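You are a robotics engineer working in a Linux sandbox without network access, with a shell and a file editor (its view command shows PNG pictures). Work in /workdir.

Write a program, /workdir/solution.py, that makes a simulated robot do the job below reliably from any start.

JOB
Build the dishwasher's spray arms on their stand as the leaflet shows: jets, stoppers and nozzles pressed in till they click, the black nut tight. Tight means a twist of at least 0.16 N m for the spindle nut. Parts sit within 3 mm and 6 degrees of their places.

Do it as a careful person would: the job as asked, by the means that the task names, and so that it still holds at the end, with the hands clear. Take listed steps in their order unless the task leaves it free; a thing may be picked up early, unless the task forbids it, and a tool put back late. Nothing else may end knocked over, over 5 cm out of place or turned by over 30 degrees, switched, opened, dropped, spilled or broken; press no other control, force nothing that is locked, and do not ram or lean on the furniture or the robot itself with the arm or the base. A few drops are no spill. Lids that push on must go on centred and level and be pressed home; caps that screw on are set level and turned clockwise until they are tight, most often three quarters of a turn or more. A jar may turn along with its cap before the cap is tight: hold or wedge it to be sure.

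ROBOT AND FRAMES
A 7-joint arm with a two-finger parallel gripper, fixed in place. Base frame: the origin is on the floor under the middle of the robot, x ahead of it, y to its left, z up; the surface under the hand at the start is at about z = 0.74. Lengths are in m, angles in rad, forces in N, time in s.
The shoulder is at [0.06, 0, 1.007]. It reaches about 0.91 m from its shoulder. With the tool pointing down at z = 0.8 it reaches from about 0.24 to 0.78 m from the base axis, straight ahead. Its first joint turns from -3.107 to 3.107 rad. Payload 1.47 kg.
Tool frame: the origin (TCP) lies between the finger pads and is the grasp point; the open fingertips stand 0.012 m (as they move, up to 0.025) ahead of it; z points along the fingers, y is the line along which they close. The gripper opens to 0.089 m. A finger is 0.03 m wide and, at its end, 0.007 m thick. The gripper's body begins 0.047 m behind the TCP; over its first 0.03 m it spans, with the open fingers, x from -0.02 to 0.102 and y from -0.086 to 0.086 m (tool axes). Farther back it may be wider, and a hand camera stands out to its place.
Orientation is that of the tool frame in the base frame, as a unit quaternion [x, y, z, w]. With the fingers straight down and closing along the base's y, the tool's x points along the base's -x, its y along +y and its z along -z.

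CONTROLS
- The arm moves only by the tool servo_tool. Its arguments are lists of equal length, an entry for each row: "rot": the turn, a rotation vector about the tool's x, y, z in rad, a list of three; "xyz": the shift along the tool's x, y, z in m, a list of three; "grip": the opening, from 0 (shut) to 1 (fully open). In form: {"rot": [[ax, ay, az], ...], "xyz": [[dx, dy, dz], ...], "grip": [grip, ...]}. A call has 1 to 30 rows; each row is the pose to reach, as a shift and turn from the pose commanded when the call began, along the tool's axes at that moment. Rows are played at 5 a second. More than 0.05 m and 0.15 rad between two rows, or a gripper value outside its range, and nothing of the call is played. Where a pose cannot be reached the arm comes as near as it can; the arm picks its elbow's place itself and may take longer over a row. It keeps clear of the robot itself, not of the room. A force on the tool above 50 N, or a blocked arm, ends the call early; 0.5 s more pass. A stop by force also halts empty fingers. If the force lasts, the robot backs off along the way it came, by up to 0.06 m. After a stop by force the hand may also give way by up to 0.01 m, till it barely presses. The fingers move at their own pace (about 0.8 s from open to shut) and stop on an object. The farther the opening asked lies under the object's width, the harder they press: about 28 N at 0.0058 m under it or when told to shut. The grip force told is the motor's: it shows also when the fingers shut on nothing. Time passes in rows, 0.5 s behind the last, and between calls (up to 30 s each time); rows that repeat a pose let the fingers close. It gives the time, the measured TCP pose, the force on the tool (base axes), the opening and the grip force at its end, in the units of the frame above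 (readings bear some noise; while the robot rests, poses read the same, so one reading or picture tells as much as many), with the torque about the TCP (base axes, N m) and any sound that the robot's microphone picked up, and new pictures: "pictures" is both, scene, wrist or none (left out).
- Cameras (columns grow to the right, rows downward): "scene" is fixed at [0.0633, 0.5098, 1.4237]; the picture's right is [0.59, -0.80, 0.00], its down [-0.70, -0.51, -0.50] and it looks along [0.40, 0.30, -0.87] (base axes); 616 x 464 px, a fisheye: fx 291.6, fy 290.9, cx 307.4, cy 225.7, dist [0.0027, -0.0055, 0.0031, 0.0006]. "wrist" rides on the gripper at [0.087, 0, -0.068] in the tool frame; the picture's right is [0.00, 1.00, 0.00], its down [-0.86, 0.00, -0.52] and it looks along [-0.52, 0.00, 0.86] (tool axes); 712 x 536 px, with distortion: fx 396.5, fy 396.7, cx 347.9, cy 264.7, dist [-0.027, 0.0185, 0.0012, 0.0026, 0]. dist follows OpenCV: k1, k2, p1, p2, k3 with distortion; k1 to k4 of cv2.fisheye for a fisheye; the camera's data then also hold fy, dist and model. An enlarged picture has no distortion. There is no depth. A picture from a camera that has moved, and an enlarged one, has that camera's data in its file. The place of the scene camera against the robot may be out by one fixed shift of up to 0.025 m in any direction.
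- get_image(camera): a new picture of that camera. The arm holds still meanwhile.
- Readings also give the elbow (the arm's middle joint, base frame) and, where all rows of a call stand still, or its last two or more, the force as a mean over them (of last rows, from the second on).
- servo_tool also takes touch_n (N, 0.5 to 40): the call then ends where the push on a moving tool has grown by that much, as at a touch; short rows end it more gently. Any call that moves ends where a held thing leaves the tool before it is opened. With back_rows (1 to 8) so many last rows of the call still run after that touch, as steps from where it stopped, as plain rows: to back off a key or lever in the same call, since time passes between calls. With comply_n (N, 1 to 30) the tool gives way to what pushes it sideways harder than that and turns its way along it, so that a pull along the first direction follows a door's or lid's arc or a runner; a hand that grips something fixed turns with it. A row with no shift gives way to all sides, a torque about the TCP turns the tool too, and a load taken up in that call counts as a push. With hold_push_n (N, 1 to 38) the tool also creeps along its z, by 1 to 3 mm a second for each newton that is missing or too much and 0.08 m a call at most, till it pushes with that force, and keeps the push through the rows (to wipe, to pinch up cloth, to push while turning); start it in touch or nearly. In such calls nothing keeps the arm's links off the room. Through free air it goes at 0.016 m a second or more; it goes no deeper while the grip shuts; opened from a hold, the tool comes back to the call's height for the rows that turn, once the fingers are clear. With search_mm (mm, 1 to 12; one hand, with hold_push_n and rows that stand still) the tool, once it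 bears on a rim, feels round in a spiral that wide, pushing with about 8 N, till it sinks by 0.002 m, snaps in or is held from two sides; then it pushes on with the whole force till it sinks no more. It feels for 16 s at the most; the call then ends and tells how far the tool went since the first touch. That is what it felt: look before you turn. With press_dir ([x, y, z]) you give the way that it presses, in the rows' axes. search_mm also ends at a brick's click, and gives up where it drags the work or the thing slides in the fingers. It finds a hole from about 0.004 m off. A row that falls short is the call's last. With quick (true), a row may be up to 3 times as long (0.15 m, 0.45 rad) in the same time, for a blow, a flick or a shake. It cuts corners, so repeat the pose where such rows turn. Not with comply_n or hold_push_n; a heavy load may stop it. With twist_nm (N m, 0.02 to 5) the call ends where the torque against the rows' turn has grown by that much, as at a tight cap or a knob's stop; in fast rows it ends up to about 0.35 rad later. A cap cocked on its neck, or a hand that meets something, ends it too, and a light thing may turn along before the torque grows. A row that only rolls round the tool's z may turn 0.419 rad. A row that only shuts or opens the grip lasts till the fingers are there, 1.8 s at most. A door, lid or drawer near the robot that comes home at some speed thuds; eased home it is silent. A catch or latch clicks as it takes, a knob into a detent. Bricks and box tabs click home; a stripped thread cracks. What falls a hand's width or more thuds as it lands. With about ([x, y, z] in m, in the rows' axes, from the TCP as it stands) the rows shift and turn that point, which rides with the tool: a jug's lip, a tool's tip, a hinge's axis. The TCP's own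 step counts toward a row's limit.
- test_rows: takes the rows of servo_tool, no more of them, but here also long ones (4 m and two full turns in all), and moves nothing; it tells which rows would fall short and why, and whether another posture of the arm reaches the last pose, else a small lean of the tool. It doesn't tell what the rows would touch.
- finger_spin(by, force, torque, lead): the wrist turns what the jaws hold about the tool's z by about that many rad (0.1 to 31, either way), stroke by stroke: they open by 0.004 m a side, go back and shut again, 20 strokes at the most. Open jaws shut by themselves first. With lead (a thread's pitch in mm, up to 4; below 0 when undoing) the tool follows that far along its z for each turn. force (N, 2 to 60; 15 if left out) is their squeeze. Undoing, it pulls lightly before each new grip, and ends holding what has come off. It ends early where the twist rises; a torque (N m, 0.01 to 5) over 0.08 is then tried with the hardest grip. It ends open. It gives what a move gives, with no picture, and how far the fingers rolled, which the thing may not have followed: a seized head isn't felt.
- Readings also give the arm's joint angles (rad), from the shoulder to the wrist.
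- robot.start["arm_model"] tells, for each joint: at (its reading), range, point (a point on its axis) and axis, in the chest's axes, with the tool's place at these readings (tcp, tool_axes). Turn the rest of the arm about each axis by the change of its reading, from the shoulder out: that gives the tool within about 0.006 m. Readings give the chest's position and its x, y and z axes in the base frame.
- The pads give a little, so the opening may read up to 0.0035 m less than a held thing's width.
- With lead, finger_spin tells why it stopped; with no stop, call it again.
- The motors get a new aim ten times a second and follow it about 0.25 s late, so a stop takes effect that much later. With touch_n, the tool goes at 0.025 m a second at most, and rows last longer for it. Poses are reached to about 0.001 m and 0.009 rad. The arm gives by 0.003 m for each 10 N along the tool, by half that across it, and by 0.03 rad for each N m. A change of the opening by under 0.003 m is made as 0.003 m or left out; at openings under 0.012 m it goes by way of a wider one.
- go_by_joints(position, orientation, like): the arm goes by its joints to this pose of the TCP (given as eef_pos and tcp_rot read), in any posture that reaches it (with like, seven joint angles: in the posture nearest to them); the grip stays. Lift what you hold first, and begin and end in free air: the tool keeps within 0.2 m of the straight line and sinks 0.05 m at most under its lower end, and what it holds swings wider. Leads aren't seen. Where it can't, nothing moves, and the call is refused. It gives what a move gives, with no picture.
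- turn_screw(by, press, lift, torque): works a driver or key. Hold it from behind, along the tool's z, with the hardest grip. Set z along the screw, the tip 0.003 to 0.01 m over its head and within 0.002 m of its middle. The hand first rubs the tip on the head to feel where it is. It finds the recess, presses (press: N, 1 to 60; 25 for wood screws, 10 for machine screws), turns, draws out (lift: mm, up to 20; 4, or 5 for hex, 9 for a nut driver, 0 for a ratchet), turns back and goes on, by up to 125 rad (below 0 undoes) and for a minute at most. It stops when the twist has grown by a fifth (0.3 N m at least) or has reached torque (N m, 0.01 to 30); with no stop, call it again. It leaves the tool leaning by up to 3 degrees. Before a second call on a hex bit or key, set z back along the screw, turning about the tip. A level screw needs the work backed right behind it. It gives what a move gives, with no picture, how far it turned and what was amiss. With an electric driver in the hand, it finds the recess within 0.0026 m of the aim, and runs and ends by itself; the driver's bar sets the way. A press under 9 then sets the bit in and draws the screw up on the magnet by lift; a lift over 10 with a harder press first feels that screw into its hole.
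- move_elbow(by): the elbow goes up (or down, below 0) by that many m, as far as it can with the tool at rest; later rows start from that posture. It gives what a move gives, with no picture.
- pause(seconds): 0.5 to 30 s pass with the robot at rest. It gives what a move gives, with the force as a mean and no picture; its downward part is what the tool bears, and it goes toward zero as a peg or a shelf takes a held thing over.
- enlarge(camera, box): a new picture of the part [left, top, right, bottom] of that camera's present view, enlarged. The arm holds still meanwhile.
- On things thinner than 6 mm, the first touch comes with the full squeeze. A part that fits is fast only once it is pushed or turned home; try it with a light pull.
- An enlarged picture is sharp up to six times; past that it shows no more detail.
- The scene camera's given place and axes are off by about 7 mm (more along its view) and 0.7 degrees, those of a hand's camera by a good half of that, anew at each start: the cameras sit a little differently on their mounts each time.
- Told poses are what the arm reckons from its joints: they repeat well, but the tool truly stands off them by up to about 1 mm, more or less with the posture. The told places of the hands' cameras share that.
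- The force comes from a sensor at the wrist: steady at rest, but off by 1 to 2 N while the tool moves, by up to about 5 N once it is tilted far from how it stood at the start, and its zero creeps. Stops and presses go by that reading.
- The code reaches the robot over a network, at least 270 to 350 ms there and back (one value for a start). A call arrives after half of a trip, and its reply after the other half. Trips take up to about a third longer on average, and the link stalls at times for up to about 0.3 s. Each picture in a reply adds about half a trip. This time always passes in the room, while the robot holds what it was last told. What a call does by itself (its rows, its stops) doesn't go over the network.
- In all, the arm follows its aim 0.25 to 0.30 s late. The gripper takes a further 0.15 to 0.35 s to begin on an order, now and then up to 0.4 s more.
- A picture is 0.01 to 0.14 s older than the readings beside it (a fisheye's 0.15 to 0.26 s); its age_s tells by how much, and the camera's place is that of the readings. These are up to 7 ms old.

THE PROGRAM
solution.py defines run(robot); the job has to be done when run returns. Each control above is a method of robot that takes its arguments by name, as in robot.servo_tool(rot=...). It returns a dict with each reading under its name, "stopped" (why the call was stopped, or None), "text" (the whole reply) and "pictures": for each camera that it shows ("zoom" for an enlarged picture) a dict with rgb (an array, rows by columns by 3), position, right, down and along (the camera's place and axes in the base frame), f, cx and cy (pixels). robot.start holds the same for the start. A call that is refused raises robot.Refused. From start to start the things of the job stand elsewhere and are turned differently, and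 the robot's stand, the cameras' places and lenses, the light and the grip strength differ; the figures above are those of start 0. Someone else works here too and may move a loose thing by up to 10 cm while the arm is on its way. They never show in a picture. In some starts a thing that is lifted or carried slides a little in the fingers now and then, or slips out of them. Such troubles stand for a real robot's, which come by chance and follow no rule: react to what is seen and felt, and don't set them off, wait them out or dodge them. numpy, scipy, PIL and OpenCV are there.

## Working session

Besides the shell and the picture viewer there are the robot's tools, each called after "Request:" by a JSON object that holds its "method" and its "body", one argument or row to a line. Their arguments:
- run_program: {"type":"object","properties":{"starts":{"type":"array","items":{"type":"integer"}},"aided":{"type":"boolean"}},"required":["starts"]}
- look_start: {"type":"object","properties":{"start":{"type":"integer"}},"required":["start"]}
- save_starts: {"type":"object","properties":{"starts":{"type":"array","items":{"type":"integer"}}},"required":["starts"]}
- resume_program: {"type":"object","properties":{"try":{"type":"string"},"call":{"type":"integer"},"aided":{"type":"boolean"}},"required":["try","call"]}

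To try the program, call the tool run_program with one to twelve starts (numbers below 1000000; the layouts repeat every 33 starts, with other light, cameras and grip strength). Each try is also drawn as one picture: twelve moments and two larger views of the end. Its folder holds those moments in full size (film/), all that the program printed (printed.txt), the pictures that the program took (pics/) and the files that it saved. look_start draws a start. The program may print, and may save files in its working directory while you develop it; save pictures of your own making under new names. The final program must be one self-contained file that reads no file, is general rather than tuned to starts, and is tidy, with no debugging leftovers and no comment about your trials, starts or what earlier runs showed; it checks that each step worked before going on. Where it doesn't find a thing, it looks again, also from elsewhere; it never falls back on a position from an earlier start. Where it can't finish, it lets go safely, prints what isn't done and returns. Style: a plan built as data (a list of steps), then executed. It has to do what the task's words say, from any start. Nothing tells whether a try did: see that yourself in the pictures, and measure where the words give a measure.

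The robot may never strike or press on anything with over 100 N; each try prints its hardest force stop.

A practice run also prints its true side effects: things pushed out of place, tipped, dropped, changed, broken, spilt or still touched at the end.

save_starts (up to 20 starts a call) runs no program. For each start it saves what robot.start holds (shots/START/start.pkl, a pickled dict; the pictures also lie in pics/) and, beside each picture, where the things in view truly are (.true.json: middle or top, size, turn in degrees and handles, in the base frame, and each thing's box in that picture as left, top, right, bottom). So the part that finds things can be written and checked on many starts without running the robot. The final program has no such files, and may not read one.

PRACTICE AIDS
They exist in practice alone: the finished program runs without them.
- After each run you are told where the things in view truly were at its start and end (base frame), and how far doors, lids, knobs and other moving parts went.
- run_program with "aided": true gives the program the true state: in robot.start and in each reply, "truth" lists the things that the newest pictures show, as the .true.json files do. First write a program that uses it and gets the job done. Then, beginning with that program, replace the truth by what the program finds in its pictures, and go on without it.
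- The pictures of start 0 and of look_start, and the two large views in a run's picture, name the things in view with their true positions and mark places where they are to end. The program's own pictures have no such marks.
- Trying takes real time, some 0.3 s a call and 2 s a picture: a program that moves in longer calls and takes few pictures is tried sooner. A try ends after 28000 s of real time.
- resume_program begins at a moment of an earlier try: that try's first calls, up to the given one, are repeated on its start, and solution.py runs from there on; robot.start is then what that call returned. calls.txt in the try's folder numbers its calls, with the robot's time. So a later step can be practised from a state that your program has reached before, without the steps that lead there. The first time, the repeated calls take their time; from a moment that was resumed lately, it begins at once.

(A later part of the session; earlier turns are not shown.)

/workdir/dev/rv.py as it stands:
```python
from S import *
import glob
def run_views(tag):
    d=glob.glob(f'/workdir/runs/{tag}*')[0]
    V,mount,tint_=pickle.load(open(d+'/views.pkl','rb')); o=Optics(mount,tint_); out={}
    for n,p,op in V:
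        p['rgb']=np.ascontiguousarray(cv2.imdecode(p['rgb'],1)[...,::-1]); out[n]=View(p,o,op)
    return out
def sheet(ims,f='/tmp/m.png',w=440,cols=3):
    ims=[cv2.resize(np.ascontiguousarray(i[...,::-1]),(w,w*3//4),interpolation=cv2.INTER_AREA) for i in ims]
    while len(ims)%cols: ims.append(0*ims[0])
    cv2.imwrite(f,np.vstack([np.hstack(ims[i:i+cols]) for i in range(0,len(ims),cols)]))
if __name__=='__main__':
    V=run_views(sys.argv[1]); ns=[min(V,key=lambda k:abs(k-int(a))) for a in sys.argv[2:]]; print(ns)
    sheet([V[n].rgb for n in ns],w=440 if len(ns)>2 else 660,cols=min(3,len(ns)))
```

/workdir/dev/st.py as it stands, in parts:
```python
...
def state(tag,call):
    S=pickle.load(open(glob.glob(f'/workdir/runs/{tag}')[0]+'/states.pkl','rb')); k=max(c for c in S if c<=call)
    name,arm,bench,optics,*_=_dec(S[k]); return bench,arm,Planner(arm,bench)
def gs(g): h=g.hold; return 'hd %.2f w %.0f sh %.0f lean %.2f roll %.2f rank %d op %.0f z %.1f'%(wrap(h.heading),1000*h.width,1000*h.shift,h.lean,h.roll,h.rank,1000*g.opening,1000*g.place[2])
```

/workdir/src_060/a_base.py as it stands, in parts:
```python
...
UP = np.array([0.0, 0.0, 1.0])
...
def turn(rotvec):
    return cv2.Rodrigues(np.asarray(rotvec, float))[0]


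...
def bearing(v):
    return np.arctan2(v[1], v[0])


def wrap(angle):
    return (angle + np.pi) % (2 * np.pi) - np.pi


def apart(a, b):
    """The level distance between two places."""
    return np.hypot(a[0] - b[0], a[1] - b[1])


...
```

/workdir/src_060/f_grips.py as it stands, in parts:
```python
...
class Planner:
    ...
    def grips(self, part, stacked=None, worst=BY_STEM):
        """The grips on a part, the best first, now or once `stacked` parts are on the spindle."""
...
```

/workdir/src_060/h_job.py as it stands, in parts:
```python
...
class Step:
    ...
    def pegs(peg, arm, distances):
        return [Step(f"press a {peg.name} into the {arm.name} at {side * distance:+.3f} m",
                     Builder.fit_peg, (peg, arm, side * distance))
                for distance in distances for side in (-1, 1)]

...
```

```bash
cd /workdir; cat src/f_grips.py; cat src/d_bench.py
```

```text
# ---------------------------------------------------------------------------------------------
# Choosing grips and poses
# ---------------------------------------------------------------------------------------------

HOVER = 0.06
SHOULDER_GAP = 0.003            # how much of a peg's head stays below the pads
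ARM_GRIP_OFFSET = {WASH_ARM: 0.04, RINSE_ARM: 0.035}
ALLOWANCES = ((0.005, 0.002, 0.003), (0.003, 0.0015, 0.003), (0.002, 0.0005, 0.0018))   # play, margin, bite
READY, EASY, AWKWARD, BY_STEM = range(4)    # ranks of holds; a part is fitted straight from a ready one
TIP_OVER = 0.57                 # a part is tipped over by going from this lean to the opposite one


@dataclass
class Reach:
    """A pose of the tool, and the posture from which it is approached."""
    place: np.ndarray
    axes: np.ndarray
    posture: np.ndarray


@dataclass
class Hold:
    """A way to take a part: `point` on it is to lie `shift` along the pads from their middle."""
    heading: float
    width: float
    point: np.ndarray
    shift: float = 0.0
    lean: float = 0.0
    roll: float = 0.0
    rank: int = EASY


@dataclass
class Grip(Reach):
    hold: Hold
    opening: float


@dataclass
class Landing(Reach):
    outcome: Thing              # how the part will lie


def bite(point, opening):
    """How deep a point in the tool's frame lies within the pads' outline."""
    x = abs(point[0]) - (PAD_HALF_WIDTH - PAD_CORNER)
    z = point[2] - (fingertip(opening) - PAD_CORNER)
    return PAD_CORNER - np.hypot(max(x, 0), max(z, 0)) - min(max(x, z), 0)


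def is_toppled(part):
    """Pegs are gripped lying and the other parts standing."""
    return isinstance(part.kind, Round) and part.lying != bool(part.kind.stem)


def surface(thing):
    """Points on a thing, for keeping it clear while it is carried."""
    kind = thing.kind
    if isinstance(kind, Round):
        return np.concatenate(shells(kind, thing.centre, thing.axis))[::2]
    local = grid(span(-kind.length / 2, kind.length / 2, 0.015), [-kind.width / 2, kind.width / 2],
                 [-kind.height / 2])
    return thing.centre + local @ np.array([thing.axis, thing.across, UP])


class Planner:
    """Finds poses that the arm can reach without touching anything."""

    def __init__(self, arm, bench):
        self.arm, self.bench = arm, bench

    def outward(self, place):
        return bearing(place - self.arm.shoulder)

    def headings(self, place, step=0.35):
        """All headings, those that leave the wrist least twisted first."""
        twists = sorted(np.arange(-8 * 0.35, 8.1 * 0.35, step), key=abs)
        return [self.outward(place) + twist for twist in twists]

    def reaches(self, place, axes, opening, obstacles, approach=HOVER * UP):
        """The ways to bring the hand to a pose from `place + approach`."""
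        if obstacles.clears(place + body_points(round(opening, 3)) @ axes.T, 0.004):
            for q in self.arm.postures(place, axes):
                before = self.arm.follows(q, place + approach, axes)
                if before is not None and all(self.arm.links_clear(end, obstacles) for end in (q, before)):
                    yield Reach(place, axes, before)

    def viewpoints(self, target, height, twists=(0.0, 0.5, -0.5)):
        """Poses from which the camera looks down on a place, from as nearly above as can be."""
        obstacles, heading = self.bench.obstacles(), self.outward(target)
        distance = apart(target, self.arm.shoulder)
        for back, up, twist in product((0.0, 0.05, 0.1, 0.16, 0.24), (0.0, 0.05), twists):
            camera = at_height(target, height + up) + (max(distance - back, 0.34) - distance) * level(heading)
            lean = CAMERA_DOWN + 0.7 * np.arctan2(back, height)
            axes = tool_axes(heading + twist, lean)
            place = camera - axes @ CAMERA_PLACE
            if obstacles.clears(place + hand_points(FULL_OPENING) @ axes.T, 0.025):
                yield from self.reaches(place, axes, FULL_OPENING, obstacles, 0 * UP)

    def holds(self, part):
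        """The ways to take a part, the best first."""
        kind, direction = part.kind, bearing(part.axis)
        if isinstance(kind, Slab):
            for roll, extra, side in product((0.0, 0.08, -0.08, 0.16, -0.16), (0.0, 0.008, 0.016), (0, np.pi)):
                yield Hold(direction + side, kind.width, part.centre, -ARM_GRIP_OFFSET[kind] - extra,
                           roll=roll, rank=READY)
            return
        if part.lying:
            plain = [Hold(direction + side, 2 * kind.radius, part.centre + 0.002 * part.axis) for side in (0, np.pi)]
        else:
            plain = [Hold(heading, 2 * kind.radius, part.centre + 0.2 * kind.length * UP)
                     for heading in self.headings(part.centre)]
        awkward, by_stem = plain, []
        if part.lying and kind.stem:
            edge = part.centre + (kind.stem_length + SHOULDER_GAP - kind.length / 2) * part.axis
            for roll in (0.0, 0.08, -0.08):
                yield Hold(direction, 2 * kind.radius, edge, -PAD_HALF_WIDTH, -kind.grip_lean, roll, READY)
            awkward, by_stem = ([replace(hold, point=part.centre + along * part.axis) for hold in plain]
                                for along in (0.007, -0.007))
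            plain += [Hold(direction + side, kind.length, part.centre) for side in (np.pi / 2, -np.pi / 2)]
            awkward += plain
        elif is_toppled(part):
            for lean, shift, hold in product((-TIP_OVER, TIP_OVER), (0.0, 0.003, -0.003), plain):
                yield replace(hold, lean=lean, shift=shift)
        else:
            yield from (replace(hold, rank=READY) for hold in plain)
        leans = (0.3, -0.3, 0.55, -0.55, 0.8, 0.95)
        poses = [(0.0, 0.0), (0.0, 0.009), (0.0, -0.009)] + [(lean, -0.01 * np.sign(lean)) for lean in leans]
        skews = (0.0, 0.3, -0.3, 0.45, -0.45, 0.6, -0.6) if part.lying else (0.0,)
        usual = (0.0,), skews[:3], poses
        strained = (0.0, 0.16, -0.16), skews, poses + list(product((0.0, *leans), (0.012, -0.012)))
        for rank, ways, holds in ((EASY, usual, plain), (AWKWARD, strained, awkward), (BY_STEM, strained, by_stem)):
            for roll, skew, (lean, shift), hold in product(*ways, holds):
                yield Hold(hold.heading + skew, hold.width + 0.012 * abs(skew), hold.point, shift, lean, roll, rank)

    def grip(self, part, hold, obstacles, play, margin, least_bite):
        """The grip that gives a hold, with the fingers as low as they can go, or None."""
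        axes, opening = tool_axes(hold.heading, hold.lean, hold.roll), round(hold.width + 2 * play, 3)
        place = hold.point - axes @ [hold.shift, 0.0, fingertip(opening) - PAD_CORNER]
        lift = obstacles.depth(place + closing_points(opening, round(hold.width, 3)) @ axes.T, margin)
        place = place + (lift + (0.003 if part.kind is NUT else 0.001)) * UP
        local = axes.T @ (hold.point - place)
        place = place + local[1] * axes[:, 1] * [1, 1, 0]
        if hold.rank == READY:
            firm = fingertip(opening) - local[2] > (0.0027 if part.lying or part.kind is RING else 0.006)
        else:
            firm = bite(local, opening) > least_bite
        reach = next(self.reaches(place, axes, opening, obstacles), None) if firm else None
        return reach and Grip(**vars(reach), hold=hold, opening=opening)

    def grips(self, part, stacked=None, worst=BY_STEM):
        """The grips on a part, the best first, now or once `stacked` parts are on the spindle."""
        obstacles = self.bench.obstacles([part], stacked)
        for rank, holds in groupby(self.holds(part), lambda hold: hold.rank):
            if rank > worst:
                return
            for allowance, hold in product(ALLOWANCES, holds):
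                grip = self.grip(part, hold, obstacles, *allowance)
                if grip is not None:
                    yield grip

    def has_grip(self, part, stacked=None, worst=BY_STEM):
        return any(self.grips(part, stacked, worst))

    def is_handy(self, part, stacked=None):
        return not self.way_out(part, stacked).any() and self.has_grip(part, stacked, EASY)

    def way_out(self, part, stacked=None):
        """The least level shift that brings a part out from under the spray arms."""
        above = Obstacles([row for row in self.bench.built_blocks(stacked) if row[-1] > part.centre[2] + 0.01])
        shifts = (size * aside for size in span(0.0, 0.04, 0.003) for aside in circle(UP, 16))
        return next((shift for shift in shifts if above.depth(surface(part) + shift, 0.002) < 0.01), 0 * UP)

    def carrying_routes(self, start, goal, centre):
        """Routes for a held part, first those that keep it low and well in from the table's edge."""
        arm, bench, leeway = self.arm, self.bench, self.bench.leeway()
        here, there = arm.pose(start)[0], arm.pose(goal)[0]
        routes = list(arm.plain_routes(start, goal))
        for share, inward, height in product((0.3, 0.65, 1.0), (0.0, 0.05, 0.1, 0.16), (0.1, 0.14, 0.18, 0.23)):
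            place = at_height(here + share * (there - here) + inward * bench.stand.across, height)
            turning = [arm.moved(q, place) for q in np.linspace(start, goal, 4)]
            routes += [turning, turning[1:], turning[:3], turning[1:3]]

        def risk(route):
            way = [start, *route, goal]
            poses = [arm.pose(q) for a, b in zip(way, way[1:])
                     for q in np.linspace(a, b, 2 + int(np.linalg.norm(b - a) / 0.2))]
            track = np.array([tcp + tool @ centre for tcp, tool, *_ in poses])
            return np.exp(-bench.chart.patch.read(leeway, track) / (0.04 + 0.33 * np.abs(track[:, 2]))).sum()

        return sorted((route for route in routes if all(q is not None for q in route)), key=risk)

    def free_spots(self, near):
        """Places in easy reach that stay clear of the work; first those near, roomy and far from the edge."""
        bench = self.bench
        spots = at_height(self.arm.shoulder, 0.0) + grid(span(-0.66, 0.66, 0.02), span(-0.66, 0.66, 0.02), [0.0])
        radius = np.hypot(*(spots - self.arm.shoulder)[:, :2].T)
        spots = spots[(radius > 0.32) & (radius < 0.66)]
        room = bench.obstacles(stacked=len(STACK)).distances(spots).min(1)
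        leeway = bench.chart.patch.read(bench.leeway(), spots)
        cost = np.hypot(*(spots - near)[:, :2].T) - 8 * np.minimum(room, 0.06) - 4 * np.minimum(leeway, 0.14)
        return (spots[i] for i in np.argsort(cost) if room[i] > 0.028 and leeway[i] > 0.05)

    def slides(self, part, grip):
        """Straight shifts that take a gripped part along the table to a free spot."""
        obstacles = self.bench.obstacles()
        points = np.r_[grip.place + hand_points(grip.opening) @ grip.axes.T, surface(part)] + 0.002 * UP
        for spot in islice(self.free_spots(part.centre), 60 * (self.bench.support(part.centre) == 0)):
            shift = (spot - part.centre) * [1, 1, 0]
            way = span(0.0, 1.0, 0.005 / max(np.linalg.norm(shift), 0.005))[1:, None] * shift
            if all(obstacles.depth(points + step, 0.002) < 0 for step in way) and any(
                    np.abs(reach.posture - grip.posture).max() < 1.2
                    for reach in self.reaches(grip.place + shift, grip.axes, grip.opening, obstacles)):
                yield shift

    def landings(self, part, grip):
        """Poses in which to put a held part down so that it can be gripped for fitting."""
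        kind, obstacles = part.kind, self.bench.obstacles()
        if isinstance(kind, Slab):      # an arm goes back where it lay
            yield Landing(grip.place, grip.axes, grip.posture, part)
            return
        tipped = abs(grip.hold.lean) == TIP_OVER
        lean = -grip.hold.lean if tipped else grip.hold.lean
        held = (surface(part) - grip.place) @ grip.axes
        centre, axis = grip.axes.T @ (part.centre - grip.place), grip.axes.T @ part.axis
        for spot in islice(self.free_spots(part.centre), 60):
            for heading in self.headings(spot, 0.7):
                axes = tool_axes(heading, lean, grip.hold.roll)
                fingers = finger_points(grip.opening) @ axes.T
                place = at_height(spot - axes @ centre, -min((held @ axes.T)[:, 2].min(), fingers[:, 2].min() - 0.0008))
                pointing = axes @ axis
                pointing = level(bearing(pointing)) if abs(pointing[2]) < 0.7 else UP
                outcomes = [resting(kind, spot, side * pointing, 0.0) for side in ((1, -1) if tipped else (1,))]
                if not obstacles.clears(place + fingers + 0.004 * UP, 0.003):
                    continue
                reach = next(self.reaches(place, axes, grip.opening, obstacles), None)
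                if reach and all(self.has_grip(p, len(STACK), EASY if is_toppled(p) else READY) for p in outcomes):
                    yield Landing(**vars(reach), outcome=outcomes[0])

    def from_above(self, point, headings, opening=0.0, hover=HOVER):
        """Poses with the fingertips straight down at a point."""
        obstacles = self.bench.obstacles()
        for heading in sorted(headings, key=lambda heading: abs(wrap(heading - self.outward(point)))):
            yield from self.reaches(point + fingertip(opening) * UP, tool_axes(heading), opening, obstacles, hover * UP)

    def lowest_over_spindle(self, kind):
        """How low the TCP may go with a part on the spindle, which passes between the fingers."""
        return 0.0 if isinstance(kind, Slab) else SPINDLE_TOP - 0.038

    def spindle_poses(self, kind, foot, seat):
        """Poses that hold a part on its seat; `foot` is the foot of its bore in the tool's frame."""
        bench = self.bench
        headings = self.headings(bench.stand.centre)
        if isinstance(kind, Slab):
            along = bearing(bench.stand.axis if kind is WASH_ARM else bench.stand.across)
            headings = sorted((along, along + np.pi), key=lambda heading: abs(wrap(heading - headings[0])))
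        for heading in headings:
            axes = tool_axes(heading)
            place = at_height(bench.stand.centre, seat) - axes @ foot
            hover = place + (SPINDLE_TOP + 0.025 - seat) * UP
            place[2] = max(place[2], self.lowest_over_spindle(kind))
            yield from self.reaches(place, axes, 0.05, bench.obstacles(), hover - place)

    def peg_poses(self, arm_kind, distance, tip, lean, peg):
        """Poses that hold a peg upright and home in a hole; `tip` is its tip in the tool's frame."""
        bench, found = self.bench, []
        hole, obstacles = bench.hole(arm_kind, distance), bench.obstacles()
        opening = round(2 * peg.radius + 0.006, 3)
        square = bearing(bench.arm_on_stand(arm_kind).across)
        for side, skew in product((0, np.pi), span(-1.1, 1.1, 0.1)):
            heading = square + side + skew
            axes = tool_axes(heading, lean)
            place = hole - peg.stem_length * UP - axes @ tip
            give = (0.012 if arm_kind is RINSE_ARM else 0.002) * UP
            if (obstacles.depth(place + finger_points(opening) @ axes.T, 0.002) > 0.003
                    or not obstacles.clears(place - give + body_points(opening) @ axes.T, 0.003)):
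                continue
            for reach in self.reaches(place, axes, opening, obstacles, 0.04 * UP):
                spare = np.min(np.abs(self.arm.limits - reach.posture[:, None]))
                found.append((abs(skew) + 0.5 * abs(reach.posture[2]) - 5 * min(spare, 0.25), reach))
        return [reach for _, reach in sorted(found, key=lambda entry: entry[0])]


# ---------------------------------------------------------------------------------------------
# What is known of the bench
# ---------------------------------------------------------------------------------------------

LEAFLET_SLOPE = 2.2
STACK = ((RING, BOSS_TOP), (WASH_ARM, WASH_SEAT), (SPACER, SPACER_SEAT), (RINSE_ARM, RINSE_SEAT),
         (RING, RING_SEAT), (NUT, NUT_SEAT))
STACKED_BEFORE = {JET: 2, STOPPER: 2, SPACER: 2, RING: 4, NUT: 5, NOZZLE: 6}


def block(centre, top, radius=0.0, axis=(1.0, 0.0), half_length=0.0, half_width=0.0, floor=0.0):
    """An upright obstacle: a rectangle grown by `radius`, from `floor` up to `top`."""
    return (centre[0], centre[1], axis[0], axis[1], half_length, half_width, radius, top, floor)


def blocks_of(thing):
    kind = thing.kind
    if isinstance(kind, Slab):
        floor, top = thing.centre[2] - kind.height / 2, thing.centre[2] + kind.height / 2
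        return [block(thing.centre, top, 0.0, thing.axis, kind.length / 2, kind.width / 2, floor),
                block(thing.centre, top, kind.hub, floor=floor)]
    if not thing.lying:
        return [block(thing.centre, thing.centre[2] + kind.length / 2, kind.radius)]
    head = thing.centre + thing.axis * kind.stem_length / 2
    return [block(head, head[2] + kind.radius, 0.0, thing.axis,
                  (kind.length - kind.stem_length) / 2, kind.radius),
            block(thing.centre, head[2] + kind.stem, 0.0, thing.axis, kind.length / 2, kind.stem)]


def block_shape(row, margin=0.002):
    """The corners of a block."""
    x, y, c, s, half_length, half_width, radius, top, floor = row
    rim = grid([-half_length, half_length], [-half_width, half_width], [floor, top])
    rim = rim @ np.array([[c, s, 0], [-s, c, 0], UP]) + [x, y, 0]
    return (rim[:, None] + (radius + margin) * circle(UP, 8)).reshape(-1, 3)


class Obstacles:
    """Blocks on the table, and the table itself."""

    def __init__(self, blocks):
        self.rows = np.array(blocks, float).reshape(-1, 9)
        self.extent = np.hypot(self.rows[:, 4], self.rows[:, 5]) + self.rows[:, 6]

    def distances(self, points, chosen=slice(None)):
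        x, y, c, s, half_length, half_width, radius = self.rows[chosen, :7].T
        dx, dy = points[:, :1] - x, points[:, 1:2] - y
        return np.hypot(np.maximum(np.abs(dx * c + dy * s) - half_length, 0),
                        np.maximum(np.abs(dy * c - dx * s) - half_width, 0)) - radius

    def depth(self, points, margin):
        """How far the points would have to rise to be clear of all that is within the margin."""
        lowest, middle = points[:, 2].min(), points.mean(0)
        reach = np.hypot(*(points - middle)[:, :2].T).max() + margin
        near = np.hypot(*(self.rows[:, :2] - middle[:2]).T) < reach + self.extent
        near &= self.rows[:, 7] > lowest - margin - 0.03
        if not near.any():
            return -lowest
        tops = np.where(self.distances(points, near) < margin, self.rows[near, 7], 0.0)
        return np.max(tops.max(1) - points[:, 2])

    def clears(self, points, margin):
        return self.depth(points, margin) < -margin


class Bench:
    """The stand with what is built on it, and the things that lie about."""

    def __init__(self, shoulder):
        self.shoulder = shoulder
        self.chart = self.stand = self.leaflet = self.rinse_axis = None
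        self.slabs, self.parts, self.clutter = {}, [], []
        self.stacked = 0            # how many entries of STACK are on the spindle
        self.pegs = {}              # for (arm, distance along it): whether the peg in that hole has clicked

    def loose(self, kind):
        return [thing for thing in [*self.slabs.values(), *self.parts] if thing.kind is kind]

    def add(self, thing):
        if isinstance(thing.kind, Slab):
            self.slabs[thing.kind] = thing
        else:
            self.parts.append(thing)

    def remove(self, thing):
        self.slabs.pop(thing.kind, None)
        self.parts = [part for part in self.parts if part is not thing]

    def arm_on_stand(self, kind):
        if kind is WASH_ARM:
            return Thing(kind, at_height(self.stand.centre, WASH_SEAT + kind.height / 2), self.stand.axis)
        axis = self.stand.across if self.rinse_axis is None else self.rinse_axis
        return Thing(kind, at_height(self.stand.centre, RINSE_SEAT + kind.height / 2), axis)

    def hole(self, kind, distance):
        arm = self.arm_on_stand(kind)
        return arm.centre + distance * arm.axis + kind.height / 2 * UP

    def stand_blocks(self):
        """The spindle and the cradles."""
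        stand = self.stand
        return [block(stand.centre, BOSS_TOP, 0.025), block(stand.centre, SPINDLE_TOP, 0.006),
                *(block(stand.centre + side * 0.15 * stand.axis, 0.052, 0.0, stand.axis, 0.009, 0.026)
                  for side in (-1, 1))]

    def built_blocks(self, stacked=None):
        """What is built, or what will be once `stacked` parts are on the spindle, with their pegs."""
        blocks = []
        for kind, seat in STACK[:self.stacked if stacked is None else stacked]:
            if isinstance(kind, Round):
                blocks.append(block(self.stand.centre, seat + kind.length, kind.radius, floor=seat))
                continue
            blocks += blocks_of(self.arm_on_stand(kind))
            peg = JET if kind is WASH_ARM else NOZZLE
            for distance in (side * d for d in kind.holes for side in (-1, 1)):
                if stacked is not None or (kind, distance) in self.pegs:
                    hole = self.hole(kind, distance)
                    blocks.append(block(hole, hole[2] + peg.length - peg.stem_length, peg.radius, floor=hole[2]))
        return blocks

    def leaflet_blocks(self):
        """The leaflet as a stair, a little short: a finger may brush past its ends."""
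        if self.leaflet is None:
            return []
        back = self.leaflet.across
        foot = self.leaflet.centre - back * LEAFLET.width / 2
        return [block(foot + back * (depth + 0.22) / 2, min(LEAFLET.height, (depth + 0.012) * LEAFLET_SLOPE),
                      0.0, self.leaflet.axis, LEAFLET.length / 2 - 0.002, (0.22 - depth) / 2)
                for depth in span(0.0, 0.12, 0.012)]

    def obstacles(self, without=(), stacked=None):
        blocks = self.leaflet_blocks() + self.clutter
        if self.stand is not None:
            blocks += blocks_of(self.stand) + self.stand_blocks() + self.built_blocks(stacked)
        for thing in [*self.slabs.values(), *self.parts]:
            if thing not in without:
                blocks += blocks_of(thing)
        return Obstacles(blocks)

    def support(self, place):
        """The height of what a small part would lie on there."""
        return max([0.0] + [s.kind.height for s in [self.stand, *self.slabs.values()] if covers(s, place, 0.003)])

    def on_table(self, place, margin=0.0):
        ring = place + margin * circle(UP, 8)
        return bool(np.all(self.chart.patch.read(self.chart.table.astype(np.float32), ring) > 0.5))

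    def leeway(self):
        """For each cell of the chart, how far a part may roll and still be on the table and in reach."""
        patch = self.chart.patch
        in_reach = np.linalg.norm((patch.points - self.shoulder)[..., :2], axis=2) < 0.84
        return cv2.distanceTransform(self.chart.table * in_reach, cv2.DIST_L2, 5) * patch.cell

    def leaflet_shape(self):
        if self.leaflet is None:
            return []
        side, depth = grid(span(-0.22, 0.22, 0.04), span(0.0, 0.2, 0.02)).T
        height = np.minimum(depth * LEAFLET_SLOPE, LEAFLET.height)
        foot = at_height(self.leaflet.centre - self.leaflet.across * LEAFLET.width / 2, 0.0)
        local = np.r_[np.c_[side, depth, height], np.c_[side, depth, 0 * height]]
        return [foot + local @ np.array([self.leaflet.axis, self.leaflet.across, UP])]

    def lookalikes(self, kind):
        """Shapes of the things that may hide this kind of part or be taken for it."""
        blocks = self.stand_blocks() + self.built_blocks()
        if kind.colour in HUES:
            return self.leaflet_shape() + [np.maximum(block_shape(row, 0.003), [-9, -9, 0.024]) for row in blocks]
        for slab in [self.stand, *self.slabs.values()]:
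            if slab.kind.hub or (slab.kind is PLATE) == (kind is NUT):
                blocks += blocks_of(slab)
        return self.leaflet_shape() + [block_shape(row) for row in blocks]

    def read_survey(self, views):
        """Finds all that is on the table anew."""
        self.chart = chart = Chart(views, self.stand.centre, 0.8, [block_shape(row) for row in self.built_blocks()])
        chart.erase(corners(self.stand, 0.002))
        self.slabs, self.parts, self.leaflet, self.clutter = {}, [], None, []
        for kind in (JET_BOARD, WASH_ARM, RINSE_ARM, NOZZLE_BOARD, LEAFLET):
            if kind not in dict(STACK[:self.stacked]):
                slab, score = chart.locate(kind)
                if score > (0.45 if kind is LEAFLET else 0.6):
                    self.slabs[kind] = slab
                    chart.erase(corners(slab, 0.002))
        self.leaflet = self.slabs.pop(LEAFLET, None)
        for view in views:
            self.note_parts(view, 0.45)
        self.clutter = self.unknown_blocks(views)

    def unknown_blocks(self, views):
        """Whatever else stands on the table counts as tall."""
        chart = Chart(views, self.stand.centre, 0.8, self.lookalikes(JET))
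        rest = ((chart.signs > 0) & ~chart.bare).astype(np.uint8)
        for row in self.obstacles().rows:
            chart.patch.fill(rest, block_shape(row, 0.015), 0)
        rest = cv2.morphologyEx(rest, cv2.MORPH_OPEN, disc(6))
        blocks = []
        for outline in cv2.findContours(rest, cv2.RETR_EXTERNAL, cv2.CHAIN_APPROX_SIMPLE)[0]:
            (i, j), size, angle = cv2.minAreaRect(outline)
            centre = chart.patch.centre[:2] + (np.array([i, j]) - chart.patch.half) * chart.patch.cell
            blocks.append(block(centre, 0.2, 0.01, level(np.radians(angle)),
                                *np.multiply(size, chart.patch.cell / 2)))
        return blocks

    def note_parts(self, view, half):
        """Brings the list of small parts up to date with a wide view."""
        overlay = Overlay(view, at_height(view.place, 0.01), half, 0.0015)
        table = self.chart.patch.read(self.chart.table, overlay.points.reshape(-1, 3))
        table = table.reshape(overlay.points.shape[:2])
        seen = []
        for kind in SMALL_KINDS:
            hidden = self.lookalikes(kind)

            def identify(near):
                for known in self.parts:
                    if (known.kind is kind and known not in seen and apart(known.centre, near) < 0.011
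                            and known.seen_from < 0.9 * np.linalg.norm(view.place - near)):
                        return known
                part, score = fit_part(view, kind, near, self.support(near), hidden)
                alone = not any(apart(part.centre, p.centre) < 0.011 for p in seen)
                return part if score > 0.62 and alone and self.on_table(part.centre) else None

            for part in spot_parts(overlay, kind, hidden, table, identify):
                seen.append(part)
        self.parts = seen + [p for p in self.parts if apart(p.centre, view.place) > 0.06
                             and not any(apart(p.centre, s.centre) < 0.014 for s in seen)]

    def slab_moved(self, view):
        chart = Chart([view], view.place, 0.3)
        return any(chart.shows_gone(slab) for slab in self.slabs.values())
```

```bash
cd /workdir; cat src/a_base.py; cat src/g_hand.py; cat dev/st.py dev/res.sh
```

```text
"""Builds the dishwasher's spray arms on their stand, in the order of the leaflet.

The job is a list of steps (see `make_plan`).  Each step finds its part with the hand's camera,
fits it and checks the result; a step that goes wrong is tried again from a fresh look.
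Lengths are in metres.  Places are in the base frame, but with heights counted from the table.
"""
from dataclasses import dataclass, field, replace
from functools import lru_cache
from itertools import chain, groupby, islice, product

import cv2
import numpy as np
from scipy.ndimage import map_coordinates
from scipy.optimize import least_squares, minimize
from scipy.spatial.transform import Rotation

# ---------------------------------------------------------------------------------------------
# The parts and their places
# ---------------------------------------------------------------------------------------------


@dataclass(frozen=True)
class Round:
    """A turned part.  Pegs have a stem under the head; the others go over the spindle."""
    name: str
    colour: str
    radius: float
    length: float
    face: float                 # radius of the top face
    stem: float = 0.0           # radius of the stem
    stem_length: float = 0.0
    bore: float = 0.0
    grip_lean: float = 0.0      # how far the fingers lean off square to the part's axis


@dataclass(frozen=True)
class Slab:
    """A flat thing with a rectangular outline."""
    name: str
    length: float
    width: float
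    height: float
    hub: float = 0.0
    mouth: float = 0.0          # radius of the holes' chamfers
    holes: tuple = ()           # distances from the middle
    face: float = 0.00665       # radius of the bore's rim
    tipping: float = 0.0        # how far an arm tips on the spindle under a light push


JET = Round("jet", "blue", 0.0085, 0.024, 0.0066, 0.0045, 0.008, grip_lean=0.14)
STOPPER = replace(JET, name="stopper", colour="red")
NOZZLE = Round("nozzle", "brass", 0.007, 0.023, 0.00508, 0.0035, 0.009, grip_lean=0.055)
RING = Round("bearing ring", "white", 0.016, 0.009, 0.01555, bore=0.0065)
SPACER = Round("spacer", "orange", 0.013, 0.026, 0.0125, bore=0.0065)
NUT = Round("spindle nut", "black", 0.0165, 0.019, 0.0141)
SMALL_KINDS = (JET, STOPPER, NOZZLE, SPACER, RING, NUT)

PLATE = Slab("stand", 0.38, 0.07, 0.008)
WASH_ARM = Slab("wash arm", 0.37, 0.036, 0.018, 0.024, 0.00655, (0.05, 0.09, 0.13, 0.17))
RINSE_ARM = Slab("rinse arm", 0.28, 0.02, 0.016, 0.017, 0.00505, (0.062, 0.122), tipping=0.07)
JET_BOARD = Slab("jet board", 0.194, 0.094, 0.014)
NOZZLE_BOARD = Slab("nozzle board", 0.094, 0.094, 0.014)
LEAFLET = Slab("leaflet", 0.42, 0.08, 0.27)

TABLE_HEIGHT = 0.74
BOSS_RADIUS, BOSS_TOP = 0.021, 0.030
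SPINDLE_TOP = 0.122
WASH_SEAT, SPACER_SEAT, RINSE_SEAT, RING_SEAT, NUT_SEAT = 0.039, 0.057, 0.083, 0.099, 0.108
NUT_TRAVEL, NUT_TORQUE = 0.0086, 0.16

FULL_OPENING = 0.089
PAD_HALF_WIDTH, PAD_CORNER = 0.015, 0.005

UP = np.array([0.0, 0.0, 1.0])


@dataclass(eq=False)
class Thing:
    """A part with its middle and its axis (a peg's points from the stem to the head)."""
    kind: object
    centre: np.ndarray
    axis: np.ndarray
    seen_from: float = 1.0

    @property
    def lying(self):
        return abs(self.axis[2]) < 0.7

    @property
    def across(self):
        return unit(np.cross(UP, self.axis))


class Mishap(Exception):
    """Something didn't go as meant; the step may be tried again."""


def thickness(kind):
    """A part's size along its bore or stem."""
    return kind.height if isinstance(kind, Slab) else kind.length


def top_rims(kind):
    """The radii of the circles that show on a part's top."""
    return (kind.face, kind.bore + 0.0015) if kind in (RING, SPACER) else (kind.face,)


def fingertip(opening):
    """How far the fingertips stand ahead of the TCP."""
    return np.interp(opening, [0, 0.014, 0.026, 0.036, 0.05, 0.089],
                     [0.0248, 0.0256, 0.0256, 0.0251, 0.0235, 0.0129])


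def unit(v):
    return np.asarray(v, float) / np.linalg.norm(v)


def turn(rotvec):
    return cv2.Rodrigues(np.asarray(rotvec, float))[0]


def rotvec(matrix):
    return Rotation.from_matrix(matrix).as_rotvec()


def level(angle):
    return np.array([np.cos(angle), np.sin(angle), 0.0])


def bearing(v):
    return np.arctan2(v[1], v[0])


def wrap(angle):
    return (angle + np.pi) % (2 * np.pi) - np.pi


def apart(a, b):
    """The level distance between two places."""
    return np.hypot(a[0] - b[0], a[1] - b[1])


def at_height(place, height):
    return np.array([place[0], place[1], height])


def tool_axes(heading, lean=0.0, roll=0.0):
    """Fingers down with the camera toward `heading`, swung that way by `lean` and aside by `roll`."""
    return turn(heading * UP) @ turn([roll, 0, 0]) @ turn([0, -lean, 0]) @ np.diag([1.0, -1.0, -1.0])


def circle(axis, count=24):
    """Unit vectors all round an axis."""
    u = unit(np.cross(axis, np.eye(3)[np.argmin(np.abs(axis))]))
    angles = np.arange(count)[:, None] * 2 * np.pi / count
    return np.cos(angles) * u + np.sin(angles) * np.cross(axis, u)


def grid(*axes):
    return np.stack(np.meshgrid(*axes, indexing="ij"), -1).reshape(-1, len(axes))


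def span(low, high, step):
    return np.linspace(low, high, int(np.ceil((high - low) / step - 1e-9)) + 1)


# ---------------------------------------------------------------------------------------------
# Moving and looking
# ---------------------------------------------------------------------------------------------

GIVE = 0.0003                   # how far the arm gives for each newton
CARRY_STEP = 0.02               # how far a held part is carried in one row


@dataclass
class Held:
    """A part in the fingers.  Its middle, axis and surface are in the tool's frame."""
    part: Thing                 # as it lay
    grip: Grip
    centre: np.ndarray
    axis: np.ndarray
    points: np.ndarray

    @property
    def half(self):
        """From the middle to the top."""
        return self.axis * thickness(self.part.kind) / 2

    @property
    def foot(self):
        return self.centre - self.half

    @property
    def upright_lean(self):
        """The lean of the tool at which the part stands upright."""
        return np.arctan2(self.axis[0], -self.axis[2])


class Hand:
    """The robot's controls, in terms of places and of the tool's axes."""

    def __init__(self, robot, arm):
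        self.robot, self.arm, self.optics = robot, arm, Optics()
        self.lens = robot.start["pictures"]["wrist"]
        self.asked, self.held = FULL_OPENING, None
        self.clicks = 0             # catches heard to take, less those heard to let go
        self.read(robot.start)
        self.aim, self.aim_axes = self.place, self.axes
        self.zero_loads()

    @property
    def origin(self):
        return self.optics.table_height * UP

    @property
    def push(self):
        """The force on the tool, less the one that it had in free air."""
        return self.force - self.rest_force

    @property
    def foot(self):
        """Where the held part's foot is."""
        return self.place + self.axes @ self.held.foot

    def zero_loads(self):
        self.rest_force, self.rest_torque = self.force, self.torque

    def read(self, reply):
        self.place = np.array(reply["eef_pos"]) - self.origin
        self.axes = Rotation.from_quat(reply["tcp_rot"]).as_matrix()
        self.joints, self.opening = np.array(reply["joint angles"]), reply["opening"]
        self.force, self.torque = np.array(reply["wrist_force"]), np.array(reply["torque"])
        self.stopped = reply.get("stopped") or ""
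        heard = str(reply.get("heard", ""))
        self.clicks += heard.count("snap") + heard.count("click") - heard.count("pop")

    def take_note(self, reply, may_stop=False):
        """Reads a move's reply.  Returns whether the move ended early, as it may."""
        self.read(reply)
        if self.stopped:
            self.aim, self.aim_axes = self.place - GIVE * self.push * UP, self.axes
        if self.held is not None and (self.opening < 0.004 or "left the tool" in self.stopped):
            self.held = None
            raise Mishap("the part slipped out of the fingers")
        if self.stopped and (not may_stop or "limit" in self.stopped or "blocked" in self.stopped):
            raise Mishap(self.stopped)
        return bool(self.stopped)

    def play(self, poses, may_stop, **feeling):
        """Leads the tool through poses, five a second.  Returns whether that ended early, as it may."""
        reply = self.robot.servo_tool(rot=[rotvec(self.aim_axes.T @ axes).tolist() for _, axes in poses],
                                      xyz=[((place - self.aim) @ self.aim_axes).tolist() for place, _ in poses],
                                      grip=[self.asked / FULL_OPENING] * len(poses), **feeling)
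        self.aim, self.aim_axes = poses[-1]
        return self.take_note(reply, may_stop)

    def move(self, place=None, axes=None, opening=None, step=0.03, rest=0, sway=0.0, **feeling):
        """A straight move, which may end in a small level circle of radius `sway`.

        Returns whether what `feeling` asks for ended it early.
        """
        place = self.aim if place is None else place
        axes = self.aim_axes if axes is None else axes
        self.asked = self.asked if opening is None else min(opening, FULL_OPENING)
        shift, spin = place - self.aim, rotvec(self.aim_axes.T @ axes)
        count = np.ceil(max(np.linalg.norm(shift) / step, np.linalg.norm(spin) / 0.14, 1))
        after = [(place + sway * aside, axes) for aside in circle(UP, 7) if sway] + [(place, axes)] * rest
        way = [(self.aim + share * shift, self.aim_axes @ turn(share * spin))
               for share in np.linspace(0, 1, int(min(count, 30 - len(after))) + 1)[1:]]
        return self.play(way + after, bool(feeling), **feeling)

    def shift(self, by, **options):
        return self.move(self.aim + by, **options)

    def open_to(self, opening):
        self.held = None
        if abs(opening - self.asked) > 0.001:
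            self.move(opening=opening)

    def tare(self):
        self.move(rest=2)
        self.zero_loads()

    def spin(self, **options):
        """Turns what is in the jaws stroke by stroke.  Returns whether the twist ended it."""
        self.held = None
        self.take_note(self.robot.finger_spin(**options), True)
        self.aim, self.aim_axes, self.asked = self.place, self.axes, self.opening
        return bool(self.stopped)

    def go(self, posture, obstacles, routes=()):
        """Goes to a posture by the joints, round the obstacles.  Returns whether there was a way."""
        points = hand_points(self.opening)
        if self.held is not None:
            points = np.r_[points, self.held.points]
        for skipped in range(4):
            way = next(islice(self.arm.ways(self.joints, posture, points, obstacles, routes), skipped, None), None)
            if way is None:
                break
            if all((self.held is None and self.go_by_joints(q)) or self.glide(q) for q in way):
                return True
        return False

    def go_by_joints(self, posture):
        place, axes = self.arm.pose(posture)[:2]
        try:
            reply = self.robot.go_by_joints(position=(place + self.origin).tolist(), like=posture.tolist(),
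                                            orientation=Rotation.from_matrix(axes).as_quat().tolist())
        except self.robot.Refused:
            return False
        self.aim, self.aim_axes = place, axes
        self.take_note(reply)
        self.zero_loads()
        return True

    def glide(self, posture):
        """Goes the joints' way gently, led by the tool.  Returns whether the tool got there."""
        stages = np.linspace(self.joints, posture, 2 + int(np.abs(posture - self.joints).max() / 0.7))
        for start, end in zip(stages, stages[1:]):
            (here, facing), (there, axes) = self.arm.pose(start)[:2], self.arm.pose(end)[:2]
            count = max(np.linalg.norm(there - here) / CARRY_STEP, np.linalg.norm(rotvec(facing.T @ axes)) / 0.11)
            poses = [self.arm.pose(q)[:2] for q in np.linspace(start, end, min(int(count), 29) + 2)[1:]]
            fell_short = self.play(poses, True)
            if fell_short or np.abs(self.joints - end).max() > 0.35:
                if not self.go_by_joints(end) and fell_short:
                    return False
        self.zero_loads()
        return True

    def picture(self):
        return View(self.robot.get_image(camera="wrist")["pictures"]["wrist"], self.optics, self.opening)

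    def zoom(self, point, half):
        """An enlarged picture that reaches about `half` round a point."""
        ray = CAMERA_AXES.T @ (self.axes.T @ (point - self.place) - CAMERA_PLACE)
        size = np.array(self.lens["rgb"].shape[1::-1])
        reach = np.minimum(self.lens["f"] * half / ray[2] * size / size[1], size / 2)
        middle = self.lens["f"] * ray[:2] / ray[2] + [self.lens["cx"], self.lens["cy"]]
        middle = np.clip(middle, reach, size - reach)
        box = [int(edge) for edge in (*(middle - reach), *(middle + reach))]
        return View(self.robot.enlarge(camera="wrist", box=box)["pictures"]["zoom"], self.optics, self.opening)
from rv import *
import zlib
G=vars(sol_src); src=open('/workdir/dev/log.py').read()
exec(src[src.index('_KINDS='):src.index('class _R')])
def state(tag,call):
    S=pickle.load(open(glob.glob(f'/workdir/runs/{tag}')[0]+'/states.pkl','rb')); k=max(c for c in S if c<=call)
    name,arm,bench,optics,*_=_dec(S[k]); return bench,arm,Planner(arm,bench)
def gs(g): h=g.hold; return 'hd %.2f w %.0f sh %.0f lean %.2f roll %.2f rank %d op %.0f z %.1f'%(wrap(h.heading),1000*h.width,1000*h.shift,h.lean,h.roll,h.rank,1000*g.opening,1000*g.place[2])
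# res.sh tag call count
echo "_TAG='$1'; _CALL=$2; _COUNT=$3" > xr_args.py; python3 mk.py log.py xr_args.py xr.py
```

```bash
cd /workdir/dev; export OMP_NUM_THREADS=1; cat xr.py; cat > t1.py <<'E'
from st import *
b,arm,pl=state('062_start158',919)
print(b.stand.centre,b.stand.axis,b.rinse_axis,b.stacked,{(k.name,d):v for (k,d),v in b.pegs.items()})
for p in b.parts:
    r=p.centre-b.stand.centre
    print(p.kind.name,np.round(p.centre*1000),np.round(p.axis,2),'along %.0f across %.0f'%(1000*r@b.stand.axis,1000*r@b.stand.across), 'axis rel', np.degrees(wrap(bearing(p.axis)-bearing(b.stand.axis))))
p=min(b.parts,key=lambda p:apart(p.centre,b.stand.centre))
import time
for ang in np.arange(-1.5,1.6,0.25):
    b.rinse_axis=turn(ang*UP)@b.stand.across
    t=time.time()
    g=next(pl.grips(p),None)
    print(round(ang,2), g and gs(g), round(time.time()-t,1))
E
python3 t1.py; tail -20 ../runs/062_start158/printed.txt
```

```text
def run(robot):
    robot=_R(robot)
    try:
        b,name=restore(robot,_TAG,_CALL)
        plan=make_plan(); k=[s.name for s in plan].index(name)
        if name=='put the bearing ring on the spindle' and b.bench.stacked>1: k=max(i for i,s in enumerate(plan) if s.name==name)
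        if name=='clear the stand': k=[i for i,s in enumerate(plan) if s.name==name][{0:0,1:1,3:2}[b.bench.stacked]]
        for step in plan[k:k+_COUNT]:
            if not attempt(b,step): print('FAILED',step.name); break
    except Exception: traceback.print_exc(); traceback.print_exc(file=_F)
    o=_B.hand.optics; pickle.dump((_V,o.mount,o.table_tint),open('views.pkl','wb'))
[0.3464 0.3458 0.004 ] [ 0.7073 -0.7069  0.    ] [0.6996 0.7146 0.    ] 6 {('wash arm', -0.05): True, ('wash arm', 0.05): True, ('wash arm', -0.09): True, ('wash arm', 0.09): True, ('wash arm', -0.13): True, ('wash arm', 0.13): True, ('wash arm', -0.17): True, ('wash arm', 0.17): True, ('rinse arm', -0.062): True, ('rinse arm', 0.062): True, ('rinse arm', -0.122): True}
nozzle [352. 275.   7.] [ 0.67 -0.74  0.  ] along 54 across -46 axis rel -3.0291346666935985
-1.5 hd 0.73 w 23 sh -10 lean 0.80 roll 0.00 rank 1 op 33 z 28.8 0.0
-1.25 hd 0.73 w 23 sh -10 lean 0.80 roll 0.00 rank 1 op 33 z 28.8 0.0
-1.0 hd 0.73 w 23 sh -10 lean 0.80 roll 0.00 rank 1 op 33 z 28.8 0.0
-0.75 hd 0.73 w 23 sh -10 lean 0.80 roll 0.00 rank 1 op 33 z 28.8 0.0
-0.5 hd 0.73 w 23 sh -10 lean 0.80 roll 0.00 rank 1 op 33 z 28.8 0.0
-0.25 hd 1.03 w 27 sh -10 lean 0.80 roll 0.00 rank 1 op 31 z 30.6 0.1
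0.0 None 1.8
0.25 None 1.9
0.5 None 1.9
0.75 None 1.9
1.0 None 1.9
1.25 None 1.9
1.5 hd 0.73 w 23 sh 9 lean 0.00 roll 0.00 rank 1 op 33 z 26.6 0.0
press a jet into the wash arm at -0.050 m: the fingers missed the jet
press a jet into the wash arm at +0.090 m: the part slipped out of the fingers
press a stopper into the wash arm at -0.170 m: the part slipped out of the fingers
press a stopper into the wash arm at -0.170 m: the part slipped out of the fingers
press a nozzle into the rinse arm at -0.062 m: the part slipped out of the fingers
press a nozzle into the rinse arm at +0.122 m: the fingers find no room at the nozzle
press a nozzle into the rinse arm at +0.122 m: the fingers find no room at the nozzle
press a nozzle into the rinse arm at +0.122 m: the fingers find no room at the nozzle
press a nozzle into the rinse arm at +0.122 m: the fingers find no room at the nozzle
press a nozzle into the rinse arm at +0.122 m: the fingers find no room at the nozzle
Not done: press a nozzle into the rinse arm at +0.122 m; leave the rinse arm crosswise
```

```bash
cd /workdir/dev; export OMP_NUM_THREADS=1; cat syn.py S.py; grep -n "def measure_rinse_arm" -A28 ../src/c_find.py
```

```text
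from S import *
import collections
def pool():
    P=[]
    for n in range(33,66):
        b,arm,pl=bench(n)
        for p in b.parts:
            o=p.centre-b.stand.centre; P.append((p.kind,o@b.stand.axis,o@b.stand.across,p.lying))
    return P
def sample(b,P,rng):
    while True:
        kind,u,v,lying=P[rng.integers(len(P))]
        if kind.stem and not lying: continue
        c=b.stand.centre+(u+rng.normal(0,.02))*b.stand.axis+(v+rng.normal(0,.02))*b.stand.across
        if not b.on_table(c,0.012): continue
        sup=max([0.0]+[s.kind.height for s in [b.stand,*b.slabs.values()] if covers(s,c,-0.001)])
        if sup>0.009: continue
        p=resting(kind,c,level(rng.uniform(0,7)) if lying else UP,sup)
        rows=[r for r in b.obstacles().rows]
        ob=Obstacles(rows)
        if ob.depth(np.concatenate(shells(kind,p.centre,p.axis))+0.001*UP,0.001)<0: return p
if __name__=='__main__':
    P=pool(); rng=np.random.default_rng(0); C=collections.Counter(); hard=[]; t=time.time()
    for n in range(33,66):
        b,arm,pl=bench(n); b.parts=[]
        for i in range(40):
            p=sample(b,P,rng); b.parts=[p]; g=next(pl.grips(p),None); b.parts=[]
            k='none' if g is None else 'easy' if g.hold.rank<=EASY else 'hard' if g.hold.rank==AWKWARD else 'stem'; C[k]+=1
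            if k!='easy':
                o=p.centre-b.stand.centre; hard.append((n,k,p.kind.name,p.centre,p.axis))
                print(n,k,p.kind.name,'uv',np.round([o@b.stand.axis,o@b.stand.across,p.centre[2]],3),'R',round(apart(p.centre,arm.shoulder),3),'leaf',round(float(Obstacles(b.leaflet_blocks()).distances(p.centre[None]).min()),3),flush=True)
    print(C,time.time()-t); pickle.dump(hard,open('hard.pkl','wb'))
import mk,pickle,time,sys
import os
with open(f'/tmp/sol_src{os.getpid()}.py','w') as f_: f_.write(mk.source())
os.replace(f_.name,'/tmp/sol_src.py')
sys.path.insert(0,'/tmp')
import sol_src
from sol_src import *
from data import load
np.set_printoptions(precision=4,suppress=True,linewidth=170)
def views(n):
    L,T=load(n); o=Optics(); W=[View(p,o) for p in L if 'dist' in p]; Z=[View(p,o) for p in L if 'dist' not in p]
    o.mount=find_mount(W); o.table_tint=table_tint(W)
    for t in T: t['c']=np.array(t['centre'])-[0,0,.74]
    return W,Z,T,o
KIND={k.name:k for k in SMALL_KINDS+(PLATE,JET_BOARD,WASH_ARM,RINSE_ARM,NOZZLE_BOARD,LEAFLET)}
def bench(n,D={}):
    if not D: D.update(pickle.load(open('/workdir/dev/bench.pkl','rb')))
    d=D[n]; P_=d['chart'].patch; d['chart'].patch=Patch(P_.centre,(P_.half+.5)*P_.cell,P_.cell); arm=Arm(pickle.load(open(f'/workdir/shots/{n%33}/start.pkl','rb'))); b=Bench(arm.shoulder); b.chart=d['chart']; b.stand=Thing(PLATE,*d['stand'])
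    b.leaflet=d['leaflet'] and Thing(LEAFLET,*d['leaflet']); b.slabs={KIND[k]:Thing(KIND[k],c,a) for k,c,a in d['slabs']}; b.parts=[Thing(KIND[k],c,a) for k,c,a in d['parts']]
    return b,arm,Planner(arm,b)
216:def measure_rinse_arm(view, arm):
217-    """The direction of the rinse arm on the spindle, the one nearer to that known, or None."""
218-    along = np.r_[span(-0.135, -0.03, 0.004), span(0.03, 0.135, 0.004)]
219-    local = grid(along, [-RINSE_ARM.width / 2, RINSE_ARM.width / 2], [RINSE_ARM.height / 2])
220-
221-    def outline(angle, shift=0.0):
222-        axes = turn(angle * UP)
223-        return arm.centre + (local + [0, shift, 0]) @ axes.T, np.tile(axes[:, 0], (len(local), 1))
224-
225-    edges, best = Edges(view, arm.centre, 0.0007), (0.4, None, None)
226-    shifts = span(-0.002, 0.002, 0.001)
227-    for angle in bearing(arm.axis) + span(-np.pi / 2, np.pi / 2, 0.008):
228-        scores = edges.scores(np.array([outline(angle, s)[0] for s in shifts]), outline(angle)[1])
229-        if scores.max() > best[0]:
230-            best = (scores.max(), angle, shifts[np.argmax(scores)])
231-    if best[1] is None:
232-        return None
233-    x, _ = fit_outline([view], lambda x: outline(best[1] + x[0], best[2] + x[1]), [0.01, 0.002], (3,))
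234-    return level(best[1] + x[0])
235-
236-
237-def measure_held(view, centre, axis, radii):
238-    """The held part's top, looked for about its expected centre and axis, all in the tool's frame.
239-
240-    Between the pads a part can only slide and turn in their plane.
241-    """
242-    tcp, axes = view.tool
243-    x, y, z = axes.T
244-    centre, axis = tcp + axes @ centre, axes @ axis
```

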